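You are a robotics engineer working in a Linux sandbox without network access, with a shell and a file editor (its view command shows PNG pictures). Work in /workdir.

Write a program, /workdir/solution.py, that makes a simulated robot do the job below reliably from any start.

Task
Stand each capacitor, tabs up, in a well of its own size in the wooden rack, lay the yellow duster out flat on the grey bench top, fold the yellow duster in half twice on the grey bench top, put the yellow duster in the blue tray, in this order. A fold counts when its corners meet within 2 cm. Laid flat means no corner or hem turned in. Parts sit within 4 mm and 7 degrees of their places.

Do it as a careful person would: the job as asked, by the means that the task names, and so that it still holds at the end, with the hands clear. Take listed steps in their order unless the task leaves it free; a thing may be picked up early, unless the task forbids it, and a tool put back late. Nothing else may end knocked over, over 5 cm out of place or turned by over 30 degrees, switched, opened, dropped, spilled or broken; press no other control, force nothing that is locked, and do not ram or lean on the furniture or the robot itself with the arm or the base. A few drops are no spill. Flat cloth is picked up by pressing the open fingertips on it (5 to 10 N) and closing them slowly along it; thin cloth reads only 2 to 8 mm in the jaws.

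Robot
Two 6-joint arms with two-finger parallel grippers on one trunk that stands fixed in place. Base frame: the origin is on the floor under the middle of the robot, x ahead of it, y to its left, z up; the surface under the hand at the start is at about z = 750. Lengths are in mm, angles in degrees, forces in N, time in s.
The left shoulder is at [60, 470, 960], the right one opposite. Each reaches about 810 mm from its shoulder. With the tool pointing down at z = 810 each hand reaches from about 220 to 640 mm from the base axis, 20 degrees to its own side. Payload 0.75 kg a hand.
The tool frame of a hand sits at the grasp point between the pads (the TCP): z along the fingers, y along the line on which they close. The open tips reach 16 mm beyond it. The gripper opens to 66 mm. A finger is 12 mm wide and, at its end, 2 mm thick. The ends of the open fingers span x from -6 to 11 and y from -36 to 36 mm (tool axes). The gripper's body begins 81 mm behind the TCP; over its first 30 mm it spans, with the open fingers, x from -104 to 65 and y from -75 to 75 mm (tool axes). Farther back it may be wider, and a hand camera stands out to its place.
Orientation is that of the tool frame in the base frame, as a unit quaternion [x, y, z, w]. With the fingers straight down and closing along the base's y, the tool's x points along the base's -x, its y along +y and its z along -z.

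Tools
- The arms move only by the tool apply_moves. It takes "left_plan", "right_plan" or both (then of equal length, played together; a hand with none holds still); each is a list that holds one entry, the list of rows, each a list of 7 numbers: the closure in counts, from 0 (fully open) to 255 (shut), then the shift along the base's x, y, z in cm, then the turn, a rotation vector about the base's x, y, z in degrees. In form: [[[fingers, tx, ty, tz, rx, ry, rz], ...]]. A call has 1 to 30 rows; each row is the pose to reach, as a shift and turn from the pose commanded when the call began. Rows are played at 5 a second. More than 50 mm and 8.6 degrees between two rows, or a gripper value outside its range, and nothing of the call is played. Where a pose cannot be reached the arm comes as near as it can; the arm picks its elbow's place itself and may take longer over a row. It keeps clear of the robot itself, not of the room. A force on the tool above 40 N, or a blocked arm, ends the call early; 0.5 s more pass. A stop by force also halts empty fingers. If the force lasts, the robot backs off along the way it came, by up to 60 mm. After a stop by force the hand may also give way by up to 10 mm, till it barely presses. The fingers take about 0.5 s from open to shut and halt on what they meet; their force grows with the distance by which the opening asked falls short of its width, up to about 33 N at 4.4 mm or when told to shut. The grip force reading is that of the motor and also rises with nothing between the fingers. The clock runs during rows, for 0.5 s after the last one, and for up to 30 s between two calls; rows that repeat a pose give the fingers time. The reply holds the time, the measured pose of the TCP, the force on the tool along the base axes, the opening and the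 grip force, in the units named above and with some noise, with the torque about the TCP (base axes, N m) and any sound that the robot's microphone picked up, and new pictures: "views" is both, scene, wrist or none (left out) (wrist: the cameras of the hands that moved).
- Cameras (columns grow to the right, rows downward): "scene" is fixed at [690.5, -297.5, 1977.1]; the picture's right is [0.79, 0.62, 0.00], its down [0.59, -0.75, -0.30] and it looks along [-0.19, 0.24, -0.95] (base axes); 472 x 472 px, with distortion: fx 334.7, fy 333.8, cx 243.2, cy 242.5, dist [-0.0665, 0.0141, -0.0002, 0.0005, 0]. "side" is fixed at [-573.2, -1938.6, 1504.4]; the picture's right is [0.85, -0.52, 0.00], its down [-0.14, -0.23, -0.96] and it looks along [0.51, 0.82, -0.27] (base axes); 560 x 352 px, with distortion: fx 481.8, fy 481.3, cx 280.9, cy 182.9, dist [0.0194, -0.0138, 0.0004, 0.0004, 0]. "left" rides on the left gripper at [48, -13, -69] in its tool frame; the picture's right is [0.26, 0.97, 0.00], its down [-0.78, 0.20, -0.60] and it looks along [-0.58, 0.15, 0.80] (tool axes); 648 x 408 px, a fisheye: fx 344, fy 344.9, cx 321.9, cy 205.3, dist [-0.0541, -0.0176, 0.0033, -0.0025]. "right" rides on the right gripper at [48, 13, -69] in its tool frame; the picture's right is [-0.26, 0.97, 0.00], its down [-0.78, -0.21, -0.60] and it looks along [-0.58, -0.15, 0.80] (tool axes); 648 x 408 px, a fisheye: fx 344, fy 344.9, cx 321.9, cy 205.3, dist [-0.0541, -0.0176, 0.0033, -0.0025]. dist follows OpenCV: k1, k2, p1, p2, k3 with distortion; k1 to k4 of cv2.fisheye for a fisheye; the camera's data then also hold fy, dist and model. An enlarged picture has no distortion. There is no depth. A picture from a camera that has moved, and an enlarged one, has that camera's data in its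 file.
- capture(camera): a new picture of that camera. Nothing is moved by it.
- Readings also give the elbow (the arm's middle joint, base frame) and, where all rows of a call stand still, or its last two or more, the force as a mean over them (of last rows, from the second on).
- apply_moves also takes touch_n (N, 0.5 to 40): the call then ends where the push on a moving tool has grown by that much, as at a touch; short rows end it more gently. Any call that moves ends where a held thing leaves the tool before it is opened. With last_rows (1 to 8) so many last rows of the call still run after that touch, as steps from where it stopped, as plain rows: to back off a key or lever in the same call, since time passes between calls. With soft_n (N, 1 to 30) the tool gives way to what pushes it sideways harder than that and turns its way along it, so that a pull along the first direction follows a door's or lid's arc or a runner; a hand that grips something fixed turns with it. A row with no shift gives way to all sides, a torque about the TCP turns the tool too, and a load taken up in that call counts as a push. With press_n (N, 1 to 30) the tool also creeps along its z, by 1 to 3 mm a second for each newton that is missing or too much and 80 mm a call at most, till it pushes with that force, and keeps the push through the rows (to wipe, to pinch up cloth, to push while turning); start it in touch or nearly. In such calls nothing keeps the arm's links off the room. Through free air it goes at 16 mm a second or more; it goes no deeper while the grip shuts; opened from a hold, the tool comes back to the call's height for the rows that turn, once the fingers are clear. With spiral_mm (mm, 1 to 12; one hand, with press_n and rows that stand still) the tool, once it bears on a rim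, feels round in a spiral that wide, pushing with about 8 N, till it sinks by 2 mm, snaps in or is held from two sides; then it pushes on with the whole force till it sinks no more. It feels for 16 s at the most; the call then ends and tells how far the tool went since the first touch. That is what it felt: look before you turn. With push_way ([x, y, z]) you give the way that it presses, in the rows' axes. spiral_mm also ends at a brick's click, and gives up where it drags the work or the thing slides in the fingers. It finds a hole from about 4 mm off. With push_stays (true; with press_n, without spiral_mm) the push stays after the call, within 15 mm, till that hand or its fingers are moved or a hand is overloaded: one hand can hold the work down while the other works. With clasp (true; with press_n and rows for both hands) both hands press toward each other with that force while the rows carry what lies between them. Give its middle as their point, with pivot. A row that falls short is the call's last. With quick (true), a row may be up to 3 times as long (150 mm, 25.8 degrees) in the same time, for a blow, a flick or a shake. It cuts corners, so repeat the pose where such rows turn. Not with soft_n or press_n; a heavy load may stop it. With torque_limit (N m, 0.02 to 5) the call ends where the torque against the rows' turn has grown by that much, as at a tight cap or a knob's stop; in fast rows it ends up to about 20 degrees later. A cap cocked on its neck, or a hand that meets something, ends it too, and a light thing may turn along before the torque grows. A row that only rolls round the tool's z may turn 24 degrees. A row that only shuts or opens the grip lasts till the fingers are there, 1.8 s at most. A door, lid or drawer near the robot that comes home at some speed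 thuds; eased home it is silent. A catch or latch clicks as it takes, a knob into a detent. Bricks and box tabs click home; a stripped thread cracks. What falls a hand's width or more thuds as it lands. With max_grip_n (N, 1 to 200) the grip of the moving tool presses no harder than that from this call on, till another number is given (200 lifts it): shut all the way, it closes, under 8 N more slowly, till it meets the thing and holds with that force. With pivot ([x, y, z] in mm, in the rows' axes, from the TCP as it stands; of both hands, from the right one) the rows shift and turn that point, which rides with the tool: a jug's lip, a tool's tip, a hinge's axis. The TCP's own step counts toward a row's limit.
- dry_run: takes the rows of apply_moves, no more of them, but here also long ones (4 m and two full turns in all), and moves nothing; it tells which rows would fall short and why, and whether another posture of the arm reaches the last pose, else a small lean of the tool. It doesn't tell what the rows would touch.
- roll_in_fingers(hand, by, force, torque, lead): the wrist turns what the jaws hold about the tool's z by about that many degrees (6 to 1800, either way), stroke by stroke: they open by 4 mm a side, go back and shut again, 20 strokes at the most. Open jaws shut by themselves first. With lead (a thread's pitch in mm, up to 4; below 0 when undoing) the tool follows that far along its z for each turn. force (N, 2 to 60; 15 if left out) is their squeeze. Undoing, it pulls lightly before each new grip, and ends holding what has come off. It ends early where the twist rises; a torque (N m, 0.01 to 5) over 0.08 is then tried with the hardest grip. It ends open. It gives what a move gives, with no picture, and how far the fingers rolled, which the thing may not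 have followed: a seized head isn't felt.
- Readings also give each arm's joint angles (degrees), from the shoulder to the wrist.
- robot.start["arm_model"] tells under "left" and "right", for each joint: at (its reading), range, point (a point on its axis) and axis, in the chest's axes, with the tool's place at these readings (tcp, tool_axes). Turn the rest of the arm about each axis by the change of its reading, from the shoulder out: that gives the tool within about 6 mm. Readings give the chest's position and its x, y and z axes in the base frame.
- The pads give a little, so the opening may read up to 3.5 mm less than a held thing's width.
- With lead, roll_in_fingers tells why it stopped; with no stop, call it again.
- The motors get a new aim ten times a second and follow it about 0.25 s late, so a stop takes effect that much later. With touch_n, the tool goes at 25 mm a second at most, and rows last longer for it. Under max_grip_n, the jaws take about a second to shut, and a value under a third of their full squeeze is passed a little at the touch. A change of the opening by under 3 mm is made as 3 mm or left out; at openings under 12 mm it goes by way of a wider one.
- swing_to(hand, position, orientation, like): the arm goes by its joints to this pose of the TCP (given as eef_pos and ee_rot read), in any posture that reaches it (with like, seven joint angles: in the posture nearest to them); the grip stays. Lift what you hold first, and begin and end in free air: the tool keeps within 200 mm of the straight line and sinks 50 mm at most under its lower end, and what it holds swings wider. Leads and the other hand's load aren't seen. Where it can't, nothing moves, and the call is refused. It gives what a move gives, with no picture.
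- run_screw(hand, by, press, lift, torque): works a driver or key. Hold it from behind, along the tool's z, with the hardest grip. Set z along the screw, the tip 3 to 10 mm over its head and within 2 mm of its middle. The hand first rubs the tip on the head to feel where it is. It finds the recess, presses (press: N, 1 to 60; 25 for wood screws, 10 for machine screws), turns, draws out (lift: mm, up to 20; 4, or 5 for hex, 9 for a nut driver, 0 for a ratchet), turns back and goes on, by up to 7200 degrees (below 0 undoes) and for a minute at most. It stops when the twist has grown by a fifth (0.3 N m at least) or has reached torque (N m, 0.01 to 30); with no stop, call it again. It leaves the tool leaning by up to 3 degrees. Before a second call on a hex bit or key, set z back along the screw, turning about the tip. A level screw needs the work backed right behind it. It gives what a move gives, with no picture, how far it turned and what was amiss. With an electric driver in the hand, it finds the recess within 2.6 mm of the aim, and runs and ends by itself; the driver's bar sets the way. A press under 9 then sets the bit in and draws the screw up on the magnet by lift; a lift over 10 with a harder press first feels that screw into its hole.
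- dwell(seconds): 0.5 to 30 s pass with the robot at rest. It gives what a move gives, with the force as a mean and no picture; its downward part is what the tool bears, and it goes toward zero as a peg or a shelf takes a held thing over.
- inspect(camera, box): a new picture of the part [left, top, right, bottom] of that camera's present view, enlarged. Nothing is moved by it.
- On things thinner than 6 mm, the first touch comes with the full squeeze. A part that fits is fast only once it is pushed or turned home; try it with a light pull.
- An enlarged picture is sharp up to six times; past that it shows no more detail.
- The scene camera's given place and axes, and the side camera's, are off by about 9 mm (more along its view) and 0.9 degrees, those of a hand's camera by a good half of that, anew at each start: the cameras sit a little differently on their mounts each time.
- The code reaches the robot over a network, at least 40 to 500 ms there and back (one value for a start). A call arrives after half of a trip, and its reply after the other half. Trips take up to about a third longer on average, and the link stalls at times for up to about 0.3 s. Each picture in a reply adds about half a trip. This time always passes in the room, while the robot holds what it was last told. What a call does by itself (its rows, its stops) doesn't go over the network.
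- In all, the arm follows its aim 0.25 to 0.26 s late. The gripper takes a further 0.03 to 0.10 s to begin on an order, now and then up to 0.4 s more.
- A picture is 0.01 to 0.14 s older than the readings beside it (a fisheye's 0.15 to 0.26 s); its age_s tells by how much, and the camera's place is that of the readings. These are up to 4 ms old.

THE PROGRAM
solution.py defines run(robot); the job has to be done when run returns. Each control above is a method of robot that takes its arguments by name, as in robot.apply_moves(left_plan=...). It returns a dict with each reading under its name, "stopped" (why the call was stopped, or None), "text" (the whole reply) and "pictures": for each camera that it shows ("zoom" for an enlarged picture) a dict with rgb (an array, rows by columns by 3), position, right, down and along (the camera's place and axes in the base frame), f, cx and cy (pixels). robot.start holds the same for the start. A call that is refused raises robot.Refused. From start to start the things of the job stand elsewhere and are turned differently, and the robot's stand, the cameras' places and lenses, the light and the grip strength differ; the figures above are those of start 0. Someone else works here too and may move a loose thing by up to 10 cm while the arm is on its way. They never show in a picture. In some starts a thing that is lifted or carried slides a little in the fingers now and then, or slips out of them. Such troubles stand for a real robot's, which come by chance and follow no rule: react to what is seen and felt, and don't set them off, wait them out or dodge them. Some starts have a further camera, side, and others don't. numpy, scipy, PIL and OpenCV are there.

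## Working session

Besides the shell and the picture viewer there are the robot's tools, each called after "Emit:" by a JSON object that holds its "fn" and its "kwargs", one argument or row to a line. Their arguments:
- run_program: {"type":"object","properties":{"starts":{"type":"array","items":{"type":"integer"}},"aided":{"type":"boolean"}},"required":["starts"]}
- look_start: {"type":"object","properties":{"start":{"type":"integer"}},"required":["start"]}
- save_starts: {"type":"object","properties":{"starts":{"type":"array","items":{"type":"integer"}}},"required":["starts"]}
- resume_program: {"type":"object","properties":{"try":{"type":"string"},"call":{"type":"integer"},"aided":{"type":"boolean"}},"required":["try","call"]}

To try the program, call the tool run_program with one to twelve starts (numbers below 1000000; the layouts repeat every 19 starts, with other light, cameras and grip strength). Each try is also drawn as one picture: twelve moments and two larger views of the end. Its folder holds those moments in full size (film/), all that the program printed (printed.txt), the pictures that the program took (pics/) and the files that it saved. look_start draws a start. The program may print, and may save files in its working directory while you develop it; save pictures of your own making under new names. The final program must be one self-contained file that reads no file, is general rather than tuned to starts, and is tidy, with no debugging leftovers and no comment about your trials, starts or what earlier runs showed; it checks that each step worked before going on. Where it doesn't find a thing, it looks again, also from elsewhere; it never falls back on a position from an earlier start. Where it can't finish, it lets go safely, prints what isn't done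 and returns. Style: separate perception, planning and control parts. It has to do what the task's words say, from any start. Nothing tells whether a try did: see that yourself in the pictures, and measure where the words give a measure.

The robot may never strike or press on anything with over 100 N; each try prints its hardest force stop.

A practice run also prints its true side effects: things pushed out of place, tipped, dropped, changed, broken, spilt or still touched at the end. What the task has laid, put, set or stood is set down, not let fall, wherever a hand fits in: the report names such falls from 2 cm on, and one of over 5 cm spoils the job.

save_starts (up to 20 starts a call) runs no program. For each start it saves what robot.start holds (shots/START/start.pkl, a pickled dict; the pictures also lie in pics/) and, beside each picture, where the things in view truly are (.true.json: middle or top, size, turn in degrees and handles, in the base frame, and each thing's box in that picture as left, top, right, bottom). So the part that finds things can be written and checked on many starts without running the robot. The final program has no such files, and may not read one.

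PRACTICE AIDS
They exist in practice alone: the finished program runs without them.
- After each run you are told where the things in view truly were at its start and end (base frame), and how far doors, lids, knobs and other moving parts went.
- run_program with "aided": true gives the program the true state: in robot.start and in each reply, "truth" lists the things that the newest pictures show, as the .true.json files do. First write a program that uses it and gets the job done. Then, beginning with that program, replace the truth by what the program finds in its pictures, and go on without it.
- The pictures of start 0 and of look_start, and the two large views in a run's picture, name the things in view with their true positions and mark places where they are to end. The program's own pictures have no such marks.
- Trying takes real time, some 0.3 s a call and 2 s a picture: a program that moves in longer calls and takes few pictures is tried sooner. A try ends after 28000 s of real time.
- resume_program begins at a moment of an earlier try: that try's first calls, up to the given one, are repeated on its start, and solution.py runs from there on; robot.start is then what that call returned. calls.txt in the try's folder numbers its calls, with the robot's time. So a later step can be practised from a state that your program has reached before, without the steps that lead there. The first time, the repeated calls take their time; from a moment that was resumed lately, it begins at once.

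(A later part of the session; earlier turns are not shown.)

```bash
cd /workdir && cat src/a_head.py src/h_control.py src/j_survey.py
```

```text
"""Rack the capacitors, lay the duster out flat, fold it twice and put it in the tray.

Parts of this file: geometry, perception, calibration, planning, control, and the job itself.
Lengths are in mm. Angles are in radians unless a name or a comment says degrees. Poses are 4 x 4 matrices.
"""
import copy
import itertools
from dataclasses import dataclass, field, replace

import cv2
import numpy as np
from scipy import ndimage
from scipy.optimize import least_squares
from scipy.spatial import cKDTree
from scipy.spatial.transform import Rotation

BENCH_Z = 750.0
BENCH_SIZE = np.array([680.0, 1040.0])
WALL_GAP = 15.0                              # between the bench's left edge and the wall
RACK_SIZE = np.array([230.0, 130.0, 28.0])
RACK_TOP_Z = BENCH_Z + RACK_SIZE[2]
LABEL_SIZE, LABEL_Y = (26.0, 9.0), -55.6     # the coloured mark before each pair of wells
WELL_DEPTH = 20.0
WELL_PLAY = 0.3                              # a well's radius less that of its capacitor
TRAY_SIZE = np.array([280.0, 230.0, 30.0])
TRAY_FLOOR_Z = BENCH_Z + 4.0
CARD_SIZE = np.array([193.0, 420.0, 265.0])  # the instruction card, which stands like a tent
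CARD_RIDGE = 135.0                           # behind its front foot
DUSTER_SIZE = np.array([392.0, 294.0])
CHECK, STRIPE = 48.7, 8.0                    # the duster's pattern: each check has a stripe along two of its sides
CLOTH_Z = BENCH_Z + 1.5
TAB_HEIGHT = 9.0
TIP_REACH = 16.0                             # of the fingertips beyond the TCP
FULL_OPENING = 66.0
PAD = np.array([2.0, 0.0, 8.0])              # where the fingers bear on a rigid thing, in the tool frame
TIP = np.array([2.0, 0.0, TIP_REACH])        # between the fingers' ends, in the tool frame
AHEAD, RIGHTWARD, UP = np.diag([1.0, -1.0, 1.0])


@dataclass(frozen=True)
class Kind:
    """A size of capacitor, and the place of its two wells along the rack."""
    name: str
    radius: float
    height: float
    lid: float                               # radius of the dark disc that bears the tabs
    well_x: float


KINDS = (Kind('blue', 12.5, 55.0, 10.2, -87.5), Kind('white', 15.0, 62.0, 12.7, -33.5),
         Kind('silver', 17.5, 70.0, 15.2, 24.5), Kind('black', 20.0, 76.7, 20.0, 86.5))
WELLS = tuple((kind, np.array([kind.well_x, y, 0.0])) for kind in KINDS for y in (35.5, -22.5))


class Trouble(Exception):
    """A step could not be done."""



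# ======================================================================================================
# Control
# ======================================================================================================

ROW_TIME, MOST_ROWS = 0.2, 30
ROW_SHIFT, ROW_TURN = 48.0, np.radians(8.3)
STIFFNESS = np.array([43.0, 265.0, 227.0, 10.0, 37.0, 10.4])  # of the joints, in N m per radian


class Friction:
    """Learns how far from its aim each joint comes to rest: it sags under its load and drags against its motion."""

    def __init__(self):
        # For each joint, in degrees: offset, sag per N m, drag, drag per N m.
        self.terms = np.array([[0, 0, 0.12, 0], [0, 0.11, 0.2, 0.075], [0, 0.05, 0.15, 0.06]] + [[0, 0, 0.25, 0]] * 3)
        self.spread = np.tile(np.diag(np.array([0.15, 0.04, 0.1, 0.02]) ** 2), (6, 1, 1))

    @staticmethod
    def _factors(torques, ways):
        return np.stack([np.ones(6), torques, -ways, -ways * np.abs(torques)], 1)

    def lag(self, torques, ways):
        return np.radians(np.sum(self._factors(torques, ways) * self.terms, 1))

    def learn(self, torques, ways, lag, travel):
        """Takes in the lag of those joints that came to rest after moving."""
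        misses = np.degrees(lag - self.lag(torques, ways))
        for i, factors in enumerate(self._factors(torques, ways)):
            if abs(ways[i]) > 0.9 and abs(misses[i]) < 1.5:
                self.spread[i] += np.diag([1.0, 0, 0.3, 0]) * (0.02 + 0.002 * min(np.degrees(travel), 30)) ** 2
                gain = self.spread[i] @ factors / (factors @ self.spread[i] @ factors + 0.06 ** 2)
                self.terms[i] += gain * misses[i]
                self.terms[i, 2:] = np.maximum(self.terms[i, 2:], 0.0)
                self.spread[i] -= np.outer(gain, factors @ self.spread[i])

    def expect_new_load(self):
        self.spread[:, 0, 0] += np.array([0, 0.3, 0.2, 0.1, 0.2, 0]) ** 2


class Arm:
    """What is known of one arm: its readings, the pose that it was last told, and its grip."""

    def __init__(self, side, start):
        self.side = side
        self.model, self.friction = ArmModel(side, start), Friction()
        self.frame = View(start['pictures'][side])
        self.bench_colour = bench_colour(self.frame)
        self.command, self.guessed = None, False
        self.closure = 0.0
        self.read(start)

    def read(self, reply):
        joints = np.radians(np.array(reply[self.side + '_joint angles'])[Chain.JOINTS])
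        pose, jacobian, _ = self.model.chain.forward(joints)
        miss, shifts = reply[self.side + '_eef_pos'] - pose[:3, 3], jacobian[:3]
        self.joints = joints + shifts.T @ np.linalg.solve(shifts @ shifts.T + 150 ** 2 * np.eye(3), miss)
        self.opening = reply[self.side + '_gripper_width']
        self.grip_force = reply[self.side + '_gripper_force']

    @property
    def pose(self):
        return self.model.tool(self.joints)

    @property
    def position(self):
        return self.pose[:3, 3]

    @property
    def tip(self):
        return carry(self.pose, TIP)

    @property
    def sign(self):
        """The way along y to this arm's own side."""
        return 1 if self.side == 'left' else -1

    def joints_along(self, poses):
        track, joints = [], self.joints
        least = min(np.radians(1), self.model.chain.margin(joints) - np.radians(0.5))
        for pose in poses:
            joints = self.model.joints_for(pose, joints)
            if joints is None or self.model.chain.margin(joints) < least:
                raise Trouble(f'the {self.side} arm does not reach {np.round(pose[:3, 3])}')
            track.append(joints)
        return np.array(track)

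    def aims_along(self, track):
        """Joint aims that make up for sag and drag, and the way in which each joint moves last."""
        aims, ways, former = [], np.zeros(6), self.joints
        for joints in track:
            step = joints - former
            ways = np.where(np.abs(step) > np.radians(0.015), np.sign(step), ways)
            former = np.where(np.abs(step) > np.radians(0.015), joints, former)
            aims.append(joints - self.friction.lag(self.model.chain.weight_torques(joints), ways))
        return aims, ways

    def resting_aim(self, joints):
        """The aim under which the joints stay where they are without creeping."""
        return joints - self.friction.lag(self.model.chain.weight_torques(joints), np.zeros(6))

    def pressing_aim(self, joints, force):
        """The aim under which the fingertips, held up at these joints, press down with this force."""
        pose, jacobian, _ = self.model.chain.forward(joints)
        torques = -force * (jacobian[:3].T + np.cross(jacobian[3:].T, pose[:3, :3] @ TIP)) @ UP / 1000
        lag = self.friction.lag(self.model.chain.weight_torques(joints), np.clip(torques / 0.3, -1, 1))
        return joints + torques / STIFFNESS - lag

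    def row(self, command, closure):
        swing = turn_vector(command[:3, :3] @ self.command[:3, :3].T)
        return [float(value) for value in np.r_[closure, (command[:3, 3] - self.command[:3, 3]) / 10, np.degrees(swing)]]


def closure_for(opening):
    return float(np.clip(255 * (1 - opening / FULL_OPENING), 0, 255))


def separation(first, second):
    """Distance and angle between two poses."""
    return np.linalg.norm(first[:3, 3] - second[:3, 3]), np.linalg.norm(turn_vector(first[:3, :3] @ second[:3, :3].T))


def timed_rows(routes, speed, spin):
    """The poses, row by row, along routes of equally many poses, played together with a gentle start and end."""
    legs = np.array([[separation(a, b) for a, b in zip(route, route[1:])] for route in routes]).max(0)
    ends = np.r_[0, np.cumsum(np.maximum(legs[:, 0] / speed, np.degrees(legs[:, 1]) / spin) + 1e-6)]
    count = int(np.ceil(ends[-1] / ROW_TIME + (0.9 if ends[-1] > 0.05 else 0)))
    paces = np.minimum(1.0, np.minimum(np.arange(1, count + 1), np.arange(count, 0, -1)) / 2)
    marks = np.interp(np.cumsum(paces) / paces.sum() * ends[-1], ends, np.arange(len(ends)))
    spots = [(min(int(mark), len(legs) - 1), mark - min(int(mark), len(legs) - 1)) for mark in marks]
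    return [[blend(route[leg], route[leg + 1], share) for leg, share in spots] for route in routes]


def within_row_limits(starts, commands):
    """The rows of commands for several arms, with more put in wherever a step would be too long."""
    rows, former = [], starts
    for row in zip(*commands):
        steps = np.array([separation(a, b) for a, b in zip(former, row)]) / (ROW_SHIFT, ROW_TURN)
        parts = int(steps.max()) + 1
        rows += [[blend(a, b, (i + 1) / parts) for a, b in zip(former, row)] for i in range(parts)]
        former = row
    return rows


class Rig:
    """The robot's two arms and its cameras. Poses are true ones, as far as the arms' models know."""

    def __init__(self, robot):
        self.robot = robot
        self.left, self.right = self.arms = tuple(Arm(side, robot.start) for side in ('left', 'right'))
        scene = View(robot.start['pictures']['scene'])
        self.scene_pose, self.scene_given, self.scene_colour = scene.pose, scene.pose, bench_colour(scene)
        self.scene_frame = scene

    def other(self, arm):
        return self.right if arm is self.left else self.left

    def _call(self, control, **arguments):
        reply = getattr(self.robot, control)(**arguments)
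        if 'left_joint angles' in reply:
            for arm in self.arms:
                arm.read(reply)
        return reply

    def _swing(self, arm, joints):
        command = arm.model.chain.pose(arm.resting_aim(joints))
        reply = self._call('swing_to', hand=arm.side, position=command[:3, 3].tolist(),
                           orientation=Rotation.from_matrix(command[:3, :3]).as_quat().tolist(),
                           like=np.insert(np.degrees(joints), 2, 0.0).tolist())
        arm.command, arm.guessed = None if reply['stopped'] else command, False

    def know_command(self, arm):
        """Rows count from the pose last told, which a stop or a press changes; a swing on the spot sets it anew."""
        for _ in range(3):
            if arm.command is None or arm.guessed:
                try:
                    self._swing(arm, arm.joints)
                except self.robot.Refused:        # too near to the other hand: a guess has to do till they are apart
                    if arm.command is None:
                        arm.command, arm.guessed = arm.model.chain.pose(arm.resting_aim(arm.joints)), True
                    return
        if arm.command is None:
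            raise Trouble(f'the {arm.side} arm is held up')

    def _play(self, arms, rows, closures=None, **options):
        """Plays rows of commands; gives the last reply."""
        calls = -(-len(rows) // MOST_ROWS)
        for part in np.array_split(np.arange(len(rows)), calls):
            plans = {arm.side + '_plan': [[arm.row(rows[k][i], arm.closure if closures is None else closures[k][i])
                                           for k in part]] for i, arm in enumerate(arms)}
            reply = self._call('apply_moves', **plans, **options)
            for i, arm in enumerate(arms):
                arm.command = None if reply['stopped'] else rows[part[-1]][i]
            if reply['stopped']:
                break
        return reply

    def move(self, routes, speed=160.0, spin=36.0, free=True):
        """Takes each arm through its list of poses; with `free` nothing is to hold the hands back."""
        arms = list(routes)
        for arm in arms:
            self.know_command(arm)
        timed = timed_rows([[arm.pose] + list(routes[arm]) for arm in arms], speed, spin)
        tracks = [arm.joints_along(poses) for arm, poses in zip(arms, timed)]
        plans = [arm.aims_along(track) for arm, track in zip(arms, tracks)]
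        commands = [[arm.model.chain.pose(aim) for aim in aims + [aims[-1], arm.resting_aim(track[-1])]]
                    for arm, track, (aims, _) in zip(arms, tracks, plans)]
        before = [arm.joints for arm in arms]
        reply = self._play(arms, within_row_limits([arm.command for arm in arms], commands))
        if reply['stopped']:
            raise Trouble(reply['stopped'])
        for arm, track, (aims, ways), was in zip(arms, tracks, plans, before):
            if np.abs(arm.joints - track[-1]).max() > np.radians(1.4 if free else 4.0):
                arm.command = None                # the robot has changed the order, to keep clear of itself
            elif free:
                moved = np.abs(arm.joints - was) > np.radians(0.08)
                arm.friction.learn(arm.model.chain.weight_torques(arm.joints), ways * moved,
                                   arm.joints - aims[-1], np.abs(track[-1] - was).max())

    def go(self, arm, *poses, **manner):
        self.move({arm: poses}, **manner)

    def settle(self, arm, pose, tolerance=0.5, tries=4):
        """Corrects the hand's pose till it is within `tolerance` mm."""
        for _ in range(tries):
            distance, angle = separation(arm.pose, pose)
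            if distance + 60 * angle < tolerance:
                return
            self.go(arm, pose, speed=60)

    def press(self, routes, forces, openings=None):
        """Takes the fingertips through these poses, one to a row, pressing down with this force, or with a force each.

        `openings` holds the grips' opening for each row, or an opening each.
        """
        arms = list(routes)
        for arm in arms:
            self.know_command(arm)
        commands = [[arm.model.chain.pose(arm.pressing_aim(joints, force)) for joints in arm.joints_along(routes[arm])]
                    for arm, force in zip(arms, np.broadcast_to(forces, len(arms)))]
        rows = within_row_limits([arm.command for arm in arms], commands)
        closures = [[arm.closure for arm in arms]] * len(rows)
        if openings is not None:
            closures[-len(openings):] = [[closure_for(each) for each in np.broadcast_to(row, len(arms))] for row in openings]
        for arm, closure in zip(arms, closures[-1]):
            arm.closure = closure
        return self._play(arms, rows, closures)

    def grip(self, openings, rows=1, **options):
        """Sets the openings of the hands, which stand still, over so many rows."""
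        arms = list(openings)
        for arm in arms:
            self.know_command(arm)
        closures = np.linspace([arm.closure for arm in arms], [closure_for(openings[arm]) for arm in arms], rows + 1)[1:]
        for arm, closure in zip(arms, closures[-1]):
            arm.closure = closure
        self._play(arms, [[arm.command for arm in arms]] * rows, closures, **options)

    def look(self, arm, points=None):
        """A picture from a hand's camera, enlarged round `points` if they are given."""
        if points is None:
            view = View(self._call('capture', camera=arm.side)['pictures'][arm.side])
            arm.bench_colour = bench_colour(view, arm.bench_colour)
            arm.joints = arm.model.joints_behind(view, arm.joints)
            pose = arm.pose @ arm.model.seat
        else:
            box = arm.frame.placed(arm.pose @ arm.model.seat).box_round(points)
            view = View(self._call('inspect', camera=arm.side, box=box)['pictures']['zoom'])
            arm.bench_colour = bench_colour(view, arm.bench_colour)
            pose = arm.pose @ arm.model.seat @ inverse(arm.model.chain.pose(arm.joints) @ arm.model.mount) @ view.pose
        view.rgb *= GREY / arm.bench_colour
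        return view.placed(pose)

    def overview(self, points=None):
        """A picture from the scene camera, enlarged round `points` if they are given."""
        if points is None:
            view = View(self._call('capture', camera='scene')['pictures']['scene'])
        else:
            box = self.scene_frame.placed(self.scene_pose).box_round(points)
            view = View(self._call('inspect', camera='scene', box=box)['pictures']['zoom'])
        self.scene_colour = bench_colour(view, self.scene_colour)
        view.rgb *= GREY / self.scene_colour
        return view.placed(self.scene_pose @ inverse(self.scene_given) @ view.pose)


# ======================================================================================================
# The job: looking round
# ======================================================================================================

def hidden_by_arms(rig, view):
    return np.any([view.covered_by(solid) for arm in rig.arms for solid in arm_solids(arm.model, arm.joints)], 0)


def hand_view(rig, arm):
    """A picture from a hand's camera and the mask of what its fingers hide."""
    view = rig.look(arm)
    return view, hidden_by_fingers(view, arm.pose, arm.opening)


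def rack_points(rack, margin=15.0):
    return carry(rack, box_corners(RACK_SIZE + 2 * margin))


def find_furniture(rig, room):
    scene = rig.overview()
    room.bench = find_bench(scene)
    room.card = find_card(scene, room.bench)
    room.tray = find_tray(scene, level_pose(500, 0, BENCH_Z + TRAY_SIZE[2], 0), 400, 88)


def rack_from_above(rig, room):
    """Finds the rack with the scene camera; gives the picture and its mask."""
    view = rig.overview()
    rough = search_rack(view, level_pose(520, 200, RACK_TOP_Z, -np.pi / 2), 320, 88, hidden_by_arms(rig, view))
    view = rig.overview(rack_points(rough, 25))
    hidden = hidden_by_arms(rig, view)
    room.place_rack(search_rack(view, rough, 12, 4, hidden))
    hidden |= hidden_by_capacitors(room.capacitors, view)
    sighting = fit_rack(view, room.rack, level=True, hidden=hidden)
    if sighting is not None and sighting.sure:
        room.place_rack(sighting.pose)
    return view, hidden


def scene_shot(rig, room):
    view, hidden = rack_from_above(rig, room)
    sighting = fit_rack(view, room.rack, level=False, hidden=hidden)
    if sighting is None or not sighting.sure:
        raise Trouble('the scene camera does not show the rack')
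    return RackShot.of(None, None, inverse(rig.scene_pose) @ sighting.pose, sighting.information)


def follow_furniture(rig, room, view):
    """Finds the tray and the rack anew if this picture of the scene camera shows them elsewhere."""
    tray = find_tray(view, room.tray, 120, 32)
    if tray is not None and separation(tray, room.tray)[0] > 6:
        room.tray = tray
    if separation(search_rack(view, room.rack, 120, 32, hidden_by_arms(rig, view)), room.rack)[0] > 12:
        rack_from_above(rig, room)


def photograph_rack(rig, room, arm, ways):
    """Takes one hand round the rack; gives its shots of the rack, and each whole picture with the joints behind it."""
    shots, pictures = [], []
    for pose in survey_poses(room, arm.model, ways):
        rig.go(arm, pose)
        view, hidden = hand_view(rig, arm)
        pictures.append((view, arm.joints))
        rough = aim_at_rack(view, room.rack, hidden)
        if np.linalg.norm(view.position - rough[:3, 3]) > 350:
            view = rig.look(arm, rack_points(rough))
        for _ in range(2):
            sighting = fit_rack(view, rough, level=False, hidden=hidden_by_fingers(view, arm.pose, arm.opening))
            if sighting is not None and sighting.support > 150 and sighting.share > 0.65:
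                shots.append(RackShot.of(arm.model, arm.joints, inverse(arm.pose @ arm.model.seat) @ sighting.pose, sighting.information))
                break
            rough = rough if sighting is None else sighting.pose
    return shots, pictures


def calibrate_on_rack(rig, room):
    """Calibrates both arms and the scene camera, in stages; gives the left hand's views."""
    rig.move({arm: [resting_pose(arm.side)] for arm in rig.arms})
    find_furniture(rig, room)
    shots, pictures, fingers = [scene_shot(rig, room)], {arm: [] for arm in rig.arms}, {}
    for side, ways in SURVEY_STAGES:
        arm = getattr(rig, side)
        if arm is rig.right:
            rig.go(rig.left, lifted(rig.left.pose, max(0.0, 960 - rig.left.position[2])), resting_pose('left'))
        new_shots, new_pictures = photograph_rack(rig, room, arm, ways)
        if len(new_shots) < len(ways) / 2:
            raise Trouble(f'the {side} hand does not see the rack')
        shots, pictures[arm] = shots + new_shots, pictures[arm] + new_pictures
        views = [view.placed(arm.model.mount) for view, _ in pictures[arm]]
        fingers[arm.model] = (views[0], find_fingertips(views))
        rig.scene_pose, room.rack, trusted = calibrate(shots, fingers, rig.scene_given, room.rack)
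        if not trusted[0] or trusted.mean() < 0.75:
            raise Trouble('the cameras do not agree on the rack')
        if ways is SURVEY_STAGES[0][1]:
            find_furniture(rig, room)
    rig.go(rig.right, resting_pose('right'))
    rack = room.rack
    rack_from_above(rig, room)
    if separation(rack, room.rack)[0] > 3:
        raise Trouble('the rack has been moved')
    find_furniture(rig, room)
    model = rig.left.model
    return [view.placed(model.tool(joints) @ model.seat) for view, joints in pictures[rig.left]]


def survey(rig):
    """Finds the fixed things and calibrates the robot; gives the room and the left hand's views of it."""
    room = Room()
    for _ in range(3):
        try:
            return room, calibrate_on_rack(rig, room)
        except Trouble as trouble:
            print(f'Looking round again: {trouble}.')
    raise Trouble('the robot could not be calibrated on the rack')
```

```bash
cd /workdir && cat src/k_racking.py src/e_duster.py
```

```text
# ======================================================================================================
# The job: the capacitors
# ======================================================================================================

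TRAVEL_Z = 875.0                             # an empty hand at this height passes over everything that stands


def travel(rig, room, arm, pose):
    """Takes an empty hand to a pose, over the things on the bench."""
    rig.go(arm, *route_over(room, arm.pose, pose, hand_points(FULL_OPENING), floor=TRAVEL_Z))


def track_rack(room, view, hidden):
    """Corrects the rack's pose from a picture; tells whether that shows it about where it was."""
    sighting = fit_rack(view, room.rack, level=True, hidden=hidden | hidden_by_capacitors(room.capacitors, view))
    if sighting is None or not sighting.sure:
        return False
    change = pose_change(inverse(room.rack) @ sighting.pose)[[0, 1, 5]]
    x, y, yaw = np.linalg.solve(sighting.information + np.diag([4.0, 4.0, 20.0]), sighting.information @ change)
    room.place_rack(room.rack @ level_pose(x, y, 0, np.radians(yaw)))
    return True


def scene_tiles(rig, room):
    """Enlarged pictures of the bench's left half from the scene camera, with their masks."""
    front = room.bench[0, 3] - BENCH_SIZE[0] / 2
    views = [rig.overview(circle(185, 16)[0] + (front + ahead, room.wall - back, BENCH_Z + 40))
             for ahead, back in itertools.product((110, 350), (150, 390))]
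    return [(view, hidden_by_arms(rig, view)) for view in views]


def scout(rig, room, turn_number):
    """Looks for the rack and all capacitors anew; each turn looks from somewhat other places."""
    arm, pictures = rig.left, []
    arm.closure = 0.0
    for pose in scouting_poses(room, arm.model, 35 * min(turn_number, 1) * heading(2.4 * turn_number)):
        travel(rig, room, arm, pose)
        pictures.append(hand_view(rig, arm))
    travel(rig, room, arm, resting_pose('left'))
    follow_furniture(rig, room, rig.overview())
    room.capacitors = list_capacitors(room, pictures + scene_tiles(rig, room))


def sight_standing(rig, arm, capacitor):
    """Looks at a capacitor from just above it; gives its foot, or None if it isn't there."""
    view, hidden = hand_view(rig, arm)
    found = CapacitorSearch([(view, hidden)]).standing(make_pose(capacitor.foot), (110, 110), (capacitor.kind,), step=1.0)
    near = [each for score, each in found if score > 0.3 and flat_distance(each.foot, capacitor.foot) < 8]
    return fit_standing(view, near[0], hidden) if near else None


def holds(arm, kind):
    return -4.5 < arm.opening - 2 * kind.radius < 2.5 and arm.grip_force > 8


def take_capacitor(rig, room, capacitor, lean, yaw):
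    """Grips an upright capacitor; gives the hold."""
    arm, kind = rig.left, capacitor.kind
    held = upright_hold(kind, lean)
    arm.closure = closure_for(2 * kind.radius + GRIP_ROOM)
    travel(rig, room, arm, lifted(hand_for(held, capacitor.foot, yaw), 48))
    foot = sight_standing(rig, arm, capacitor)
    if foot is None:
        raise Trouble(f'the {kind.name} capacitor is not where it was')
    capacitor.pose = make_pose(foot)
    grip = hand_for(held, foot, yaw)
    rig.go(arm, lifted(grip, 30), grip, speed=80)
    rig.settle(arm, grip, tolerance=2.0, tries=2)
    rig.grip({arm: 0.0}, rows=4)
    if not holds(arm, kind):
        raise Trouble(f'the fingers missed the {kind.name} capacitor')
    arm.friction.expect_new_load()
    view, hidden = hand_view(rig, arm)
    held = shifted(held, (inverse(arm.pose) @ make_pose(foot) - held)[:3, 3] * (1, 0, 1))
    return Hold(kind, held, view.placed(arm.model.seat), hidden)


def carry_capacitor(rig, room, capacitor, hold, foot, yaw):
    """Carries a capacitor till its foot is there, and looks; tells if it has stayed fast, and if the rack is in its place."""
    arm = rig.left
    points = np.vstack([hand_points(arm.opening), Capacitor(hold.kind, hold.pose).hull(4)])
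    rig.go(arm, *route_over(room, arm.pose, hand_for(hold.pose, foot, yaw), points, (capacitor,)), speed=120)
    view, hidden = hand_view(rig, arm)
    if not holds(arm, hold.kind):
        raise Trouble(f'the {hold.kind.name} capacitor has slipped out')
    slide = hold.update(view.placed(arm.model.seat))
    capacitor.pose = arm.pose @ hold.pose
    return slide < 2, track_rack(room, view, hidden)


def let_go(rig, capacitor):
    arm = rig.left
    rig.grip({arm: 2 * capacitor.kind.radius + RELEASE_ROOM}, rows=2)
    arm.friction.expect_new_load()
    rig.go(arm, lifted(arm.pose, 50), speed=100, free=False)


def stand_in_well(rig, room, capacitor, hold, well):
    """Lowers a held capacitor into a well; if it meets the rim, it is lifted and aimed anew."""
    arm, misses, rack_sought = rig.left, 0, False
    for _ in range(12):
        _, yaw = best_yaw(room, arm.model, capacitor, hold.pose, room.well_floor(well), RELEASE_ROOM)
        if yaw is None:
            raise Trouble(f'there is no way into the {hold.kind.name} well')

        def over_rim(height):
            aside = (misses > 1) * 1.5 * heading(2.4 * misses)
            return hand_for(hold.pose, room.well_floor(well) + aside + (WELL_DEPTH + height) * UP, yaw)

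        fast, rack_seen = carry_capacitor(rig, room, capacitor, hold, room.well_floor(well) + (WELL_DEPTH + 20) * UP, yaw)
        if not rack_seen and not rack_sought:
            carry_capacitor(rig, room, capacitor, hold, np.array([300.0, room.wall - 200, TRAVEL_Z]), yaw)
            rack_from_above(rig, room)
            rack_sought = True
        elif fast:
            rig.go(arm, over_rim(4), speed=50)
            rig.settle(arm, over_rim(4), tolerance=1.3, tries=3)
            rig.go(arm, over_rim(-7), speed=20, free=False)
            if (arm.pose @ hold.pose)[2, 3] < RACK_TOP_Z - 3.5:
                rig.go(arm, over_rim(-WELL_DEPTH - 1.5), speed=30, free=False)
                if (arm.pose @ hold.pose)[2, 3] < RACK_TOP_Z - WELL_DEPTH + 5:
                    capacitor.well, capacitor.pose = well, make_pose(room.well_floor(well))
                    return let_go(rig, capacitor)
            rig.go(arm, over_rim(20), speed=50, free=False)
            misses, rack_sought = misses + 1, False
    raise Trouble(f'the {hold.kind.name} capacitor does not go into its well')


def set_capacitor_down(rig, room, capacitor, hold):
    """Stands a held capacitor on the nearest free part of the bench."""
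    arm = rig.left
    for foot in free_spots(room, capacitor, arm.position):
        _, yaw = best_yaw(room, arm.model, capacitor, hold.pose, foot, RELEASE_ROOM)
        if yaw is not None:
            carry_capacitor(rig, room, capacitor, hold, foot + 20 * UP, yaw)
            rig.go(arm, hand_for(hold.pose, foot + 6 * UP, yaw), speed=50)
            rig.go(arm, hand_for(hold.pose, foot - 1.5 * UP, yaw), speed=20, free=False)
            capacitor.pose = make_pose(foot)
            return let_go(rig, capacitor)


def back_off(rig, arm):
    """Takes an empty hand straight up, clear of the things on the bench."""
    rig.grip({arm: min(FULL_OPENING, arm.opening + RELEASE_ROOM)})
    rig.go(arm, lifted(arm.pose, max(0.0, TRAVEL_Z - arm.position[2])), speed=80, free=False)


def move_capacitor(rig, room, capacitor, well, lean, yaw):
    """Takes one capacitor to its well; if that fails, the hand ends empty and clear, and the trouble is passed on."""
    arm, hold = rig.left, None
    try:
        hold = take_capacitor(rig, room, capacitor, lean, yaw)
        stand_in_well(rig, room, capacitor, hold, well)
    except Trouble:
        if hold is not None and holds(arm, hold.kind):
            set_capacitor_down(rig, room, capacitor, hold)
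        back_off(rig, arm)
        raise


def shift_capacitor(rig, room, capacitor, grip, route):
    """Takes a capacitor that has fallen over, or stands awkwardly, to a free spot on the bench."""
    arm = rig.left

    def swing(pose):
        rig.go(arm, *(swing_route(room, arm.model, arm.pose, pose) or route_over(room, arm.pose, pose, hand_points(arm.opening))), spin=50)

    arm.closure = closure_for(2 * capacitor.kind.radius + GRIP_ROOM)
    swing(resting_pose('left'))
    swing(lifted(grip, 50))
    try:
        rig.go(arm, grip, speed=60, free=False)
        rig.grip({arm: 0.0}, rows=4)
        if not holds(arm, capacitor.kind):
            raise Trouble(f'the fingers missed the {capacitor.kind.name} capacitor')
        rig.go(arm, *route[:-1], lifted(route[-1], 15), speed=120, spin=45, free=False)
        rig.go(arm, route[-1], speed=25, free=False)
        let_go(rig, capacitor)
    finally:
        back_off(rig, arm)
        swing(resting_pose('left'))


def rack_capacitors(rig, room, views):
    """Stands all capacitors in their wells, and sees that they are there."""
    arm = rig.left
    pictures = [(view, hidden_by_fingers(view, view.pose @ inverse(arm.model.seat), FULL_OPENING)) for view in views]
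    room.capacitors = list_capacitors(room, pictures + scene_tiles(rig, room))
    for turn_number in range(14):
        try:
            if len(room.capacitors) == len(WELLS) or turn_number % 2:     # one that isn't seen might be knocked over
                while (transfer := next_transfer(room, arm.model)) is not None:
                    move_capacitor(rig, room, *transfer)
                if (shift := next_shift(room, arm.model)) is not None:
                    shift_capacitor(rig, room, *shift)
        except Trouble as trouble:
            print(f'Looking again: {trouble}.')
        scout(rig, room, turn_number)
        if room.all_seated():
            return
    raise Trouble('not all capacitors are in their wells')


# ======================================================================================================
# Perception: the duster
# ======================================================================================================

def stripe_colour(rgb):
    return ramp(-shares(rgb)[0], -0.8, -0.6)


def cloth_pattern(rgb):
    return np.stack([cloth_colour(rgb), cloth_colour(rgb) * stripe_colour(rgb)], -1)


@dataclass(eq=False)
class Corner:
    """A corner of the duster's outline."""
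    point: np.ndarray
    sides: np.ndarray                        # the two directions that lead away from it
    likeness: float                          # of the pattern to that at a true corner
    blunt: float                             # how much of its tip is missing

    @property
    def inward(self):
        return unit(self.sides.sum(0))

    @property
    def true(self):
        return self.likeness > 0.6


class Footprint:
    """The duster as it lies on a level, from pictures and their masks; each picture fills in what those before it hide."""

    def __init__(self, pictures, grid):
        self.grid, self.seen = grid, np.zeros(grid.points.shape[:2], bool)
        self.rgb = np.full(grid.points.shape, GREY, np.float32)
        for view, hidden in pictures:
            new = (view.sample(grid.points, ~hidden) > 0.99) & ~self.seen
            self.rgb[new] = view.sample(grid.points, smooth(view.rgb, 0.5))[new]
            self.seen |= new
        cloth = cv2.morphologyEx((cloth_colour(self.rgb) > 0.5).astype(np.uint8), cv2.MORPH_OPEN, np.ones((3, 3)))
        contours = [each for each in cv2.findContours(cloth, cv2.RETR_EXTERNAL, cv2.CHAIN_APPROX_NONE)[0]
                    if cv2.contourArea(each) * grid.step ** 2 > 600 and self._yellow_within(each)]
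        self.cloth = cv2.drawContours(np.zeros_like(cloth), contours, -1, 1, cv2.FILLED) > 0
        self.outlines = [grid.point(each[:, 0]) for each in contours]

    def _yellow_within(self, contour):
        inside = cv2.drawContours(np.zeros(self.seen.shape, np.uint8), [contour], -1, 1, cv2.FILLED) > 0
        return np.mean(blueness(self.rgb[inside]) < -0.42) > 0.2

    @property
    def points(self):
        return self.grid.points[self.cloth]

    @property
    def area(self):
        return self.cloth.sum() * self.grid.step ** 2

    def value(self, image, points):
        return values_at(image, self.grid.cell(points), 0.0)

    def depth(self):
        """How far each cell lies inside the outline."""
        return cv2.distanceTransform(self.cloth.astype(np.uint8), cv2.DIST_L2, 3) * self.grid.step

    def unseen_border(self):
        """Points of the outline at which the duster may go on out of sight."""
        points = np.vstack(self.outlines + [np.zeros((0, 3))])
        return points[self.value(cv2.erode(self.seen.astype(np.uint8), np.ones((5, 5)), borderValue=0), points) < 0.5]

    def _likeness(self, point, sides):
        u, v = np.meshgrid(np.arange(2.0, 64.0), np.arange(2.0, 64.0))
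        points = point + u[..., None] * sides[0] + v[..., None] * sides[1]
        shown = self.value(self.cloth, points) > 0.99
        if shown.mean() < 0.6:
            return 0.0
        stripes = self.value(stripe_colour(self.rgb), points)[shown]
        patterns = [smooth(((u + a) % CHECK < STRIPE) | ((v + b) % CHECK < STRIPE), 2.0)[shown]
                    for a, b in itertools.product((0, STRIPE), repeat=2)]
        return max(unit(stripes - stripes.mean()) @ unit(pattern - pattern.mean()) for pattern in patterns)

    def _corner_at(self, line, index):
        reach = np.linalg.norm(line - line[index], axis=1)
        arms = []
        for way in (-1, 1):
            run = (index + way * np.arange(min(len(line), int(60 / self.grid.step)))) % len(line)
            run = run[:np.argmax(np.r_[reach[run], np.inf] > 32)]
            points = line[run[reach[run] > 6]]
            if len(points) < 8:
                return None
            _, spread, axes = np.linalg.svd(points - points.mean(0), full_matrices=False)
            if spread[1] > 1.3 * np.sqrt(len(points)) or self.value(self.seen, points + 3 * unit(line[index] - line.mean(0))).mean() < 0.6:
                return None
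            arms.append((points.mean(0), axes[0] * np.sign(axes[0] @ (points.mean(0) - line[index]))))
        (first, first_way), (second, second_way) = arms
        if abs(first_way @ second_way) > 0.45:
            return None
        sides = np.array([first_way, second_way])
        point = first + first_way * np.linalg.solve((sides * [[1], [-1]]).T[:2], (second - first)[:2])[0]
        blunt = flat_distance(line, point).min()
        if blunt > 9 or self.value(self.cloth, (point + 15 * sides.sum(0))[None])[0] < 0.5:
            return None
        return Corner(point, sides, self._likeness(point, sides), blunt)

    def corners(self):
        """The outline's square corners, the truest first."""
        found, span = [], int(20 / self.grid.step)
        for line in self.outlines:
            sharpness = np.sum(unit(np.roll(line, span, 0) - line) * unit(np.roll(line, -span, 0) - line), 1)
            for index in np.argsort(-sharpness):
                if sharpness[index] < -0.6:
                    break
                if sharpness[index] >= sharpness.take(np.arange(index - span // 2, index + span // 2), mode='wrap').max():
                    corner = self._corner_at(line, index)
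                    if corner is not None and all(flat_distance(corner.point, other.point) > 10 for other in found):
                        found.append(corner)
        return sorted(found, key=lambda corner: -corner.likeness)

    def rectangle(self, size, tolerance):
        """Four points round the outline, if that is a whole rectangle of this size, its long side first; else None."""
        corners = [corner.point for corner in self.corners() if corner.blunt < 0.55 * tolerance]
        for points in itertools.combinations(corners, 4):
            points = np.array(sorted(points, key=lambda point: bearing(point - np.mean(points, 0))))
            points = np.roll(points, int(flat_distance(points[0], points[1]) < flat_distance(points[1], points[2])), 0)
            lengths = flat_distance(points, np.roll(points, -1, 0))
            sides = outline(points, 4, 0)[0]
            if (np.abs(lengths - np.tile(size, 2)).max() < tolerance
                    and cKDTree(np.vstack(self.outlines)).query(sides)[0].max() < tolerance):
                return points
        return None

    def frame(self):
        """The pose and the size of the least rectangle round the duster; its x is the side that points most ahead."""
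        (x, y), size, angle = cv2.minAreaRect(self.points[:, :2].astype(np.float32))
        pose = level_pose(x, y, self.grid.pose[2, 3], wrapped(np.radians(angle), np.pi / 2))
        return pose, np.ptp(carry(inverse(pose), self.points), axis=0)[:2]

    def chord(self, point, way):
        """The two points at which the line through `point` leaves the duster, the one behind first."""
        strip = Grid(level_pose(*point, bearing(way)), (900, 16), 1.0)
        along = strip.local[0, self.value(self.cloth, strip.points).mean(0) > 0.5, 0]
        if len(along) == 0:
            raise Trouble('the duster is not whole in the picture')
        return point + np.outer(along[[0, -1]], way)

    def halving_points(self, way, insets):
        """The line that halves the duster across `way`: its points this far inside the right edge and the left one."""
        across = np.cross(UP, way)
        ends = self.chord(self.frame()[0][:3, 3], across)
        return [self.chord(end + (inset + 10) * inward, way).mean(0) - 10 * inward
                for end, inset, inward in zip(ends, insets, (across, -across))]

    def follows(self, point, way):
        """How well the stripes round `point` run along and across `way`, from -1 to 1."""
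        patch = Grid(level_pose(*point, bearing(way)), (70, 70), 1.0)
        across, along = np.gradient(smooth(self.value(stripe_colour(self.rgb), patch.points), 1.5))
        slopes = along + 1j * across
        return np.cos(np.angle(np.sum(slopes ** 4 / (np.abs(slopes) ** 2 + 1e-9))))

    def drift(self, view, hidden, point, window):
        """By how much a close view shows the duster shifted near `point`; None if it shows something else there."""
        near, wide = (Grid(make_pose(at_height(point, self.grid.pose[2, 3])), (size, size), 1.0) for size in (window, window + 30))
        shown = (view.sample(near.points, ~hidden) > 0.99).astype(np.float32)
        known = smooth(cloth_pattern(self.value(self.rgb, wide.points)), 1.2)
        seen = smooth(cloth_pattern(view.sample(near.points, smooth(view.rgb, 1.0))), 1.2)
        costs = cv2.matchTemplate(known, seen, cv2.TM_SQDIFF, mask=shown) / max(shown.sum(), 1.0)
        cost, _, cell, _ = cv2.minMaxLoc(costs)
        shift = np.r_[wide.half - near.half - cell, 0.0]
        return shift if cost < 0.035 and np.abs(shift).max() < 14 else None


def edge_near(view, point, way):
    """Where a close view shows the duster beginning along `way` from `point`; at a ridge in the edge, if there is one."""
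    strip = Grid(level_pose(*point, bearing(way)), (90, 40), 0.5)
    cloth = ndimage.binary_opening(cloth_colour(view.sample(strip.points, smooth(view.rgb, 0.7))) > 0.4, np.ones((1, 6)))
    rows = cloth.any(1) & ~cloth[:, 0]
    if rows.mean() < 0.5:
        raise Trouble('its edge is not where it should be')
    ahead, aside = strip.local[0, cloth[rows].argmax(1), 0], strip.local[rows, 0, 1]
    base = np.percentile(ahead, 12)
    notch = np.maximum(ahead - base - 3, 0.0) ** 2
    return carry(strip.pose, np.array([base, np.clip(notch @ aside / (notch.sum() + 100), -6, 6), 0.0]))


class Silhouette:
    """The duster that hangs from `top`, as a camera beside its lower end sees it."""

    def __init__(self, view, hidden, top):
        warmth = -blueness(smooth(view.rgb, 0.8))
        parts, _ = ndimage.label((warmth > np.clip(np.median(warmth), -0.05, 0.08) + 0.16) & ~hidden)
        self.origin, self.rays = view.position, view.rays(np.argwhere(parts)[:, ::-1])
        self.way = unit(at_height(top - self.origin, 0.0))
        self.left = np.cross(UP, self.way)
        aside, up = self._passing(top)
        labels, below = parts[parts > 0], (np.abs(aside) < 90) & (up > -400) & (up < 0)
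        if below.sum() < 200:
            raise Trouble('the hanging duster is not in sight')
        self.rays = self.rays[labels == np.bincount(labels[below]).argmax()]

    def _passing(self, point):
        """How far to the left of `point`, and how far above it, each ray passes."""
        spots = self.origin - point + self.rays * (self.way @ (point - self.origin) / np.maximum(self.rays @ self.way, 0.05))[:, None]
        return spots @ self.left, spots[:, 2]

    def tips(self, near):
        """The rays to the few lowest tips of the outline."""
        aside, up = self._passing(near)
        order = np.argsort(up)
        rim = order[np.unique(np.round(aside[order] / 3), return_index=True)[1]]
        tips = rim[up[rim] == ndimage.minimum_filter1d(up[rim], 9)]
        return self.rays[tips[np.argsort(up[tips])[:4]]]

    def section(self, point):
        """How far to the left of `point` the nearest part at its height begins and ends."""
        aside, up = self._passing(point)
        aside = np.sort(aside[np.abs(up) < np.abs(up).min() + 5])
        run = min(np.split(aside, np.flatnonzero(np.diff(aside) > 4) + 1), key=lambda run: np.abs(run).min())
        return run[[0, -1]]


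def lowest_tip(silhouettes, top):
    """The lowest point on which several silhouettes agree."""
    origins = np.array([each.origin for each in silhouettes])
    tips = [crossing(origins, np.array(rays)) for rays in itertools.product(*(each.tips(top) for each in silhouettes))]
    return min(tips, key=lambda tip: tip[0][2] + 8 * max(0.0, tip[1] - 3) + 2 * max(0.0, flat_distance(tip[0], top) - 110))[0]


def place_above_tip(silhouettes, tip, height):
    """A point of the hanging duster at this height, as near to its lowest tip as there is room for the fingers."""
    point, sides, asides = at_height(tip, height), np.array([each.left for each in silhouettes]), []
    for each in silhouettes:
        ends = each.section(point)
        asides.append(np.clip(np.clip(0, *ends) + np.array([-18, 18]), *ends).mean())
    return point + np.linalg.solve(sides.T @ sides + 0.1 * np.eye(3), sides.T @ asides)


def lies_flat(footprint):
    """Whether the duster lies open with its length ahead, and with no corner or hem turned in."""
    points = footprint.rectangle(DUSTER_SIZE, 10)
    return points is not None and abs(unit(points[1] - points[0])[0]) > 0.96


def has_size(footprint, least, most):
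    size = footprint.frame()[1]
    return bool(np.all((size > least) & (size < most))) and footprint.area > 0.8 * np.prod(least)


def lies_halved(footprint):
    """A layer that lies askew makes the outline larger, and a hem that is turned in makes it smaller."""
    return has_size(footprint, DUSTER_SIZE / (2, 1) - 7, DUSTER_SIZE / (2, 1) + (18, 11))


def lies_quartered(footprint, play=0.0):
    return has_size(footprint, DUSTER_SIZE / 2 - 12 - play, DUSTER_SIZE / 2 + (22, 16) + play)
```

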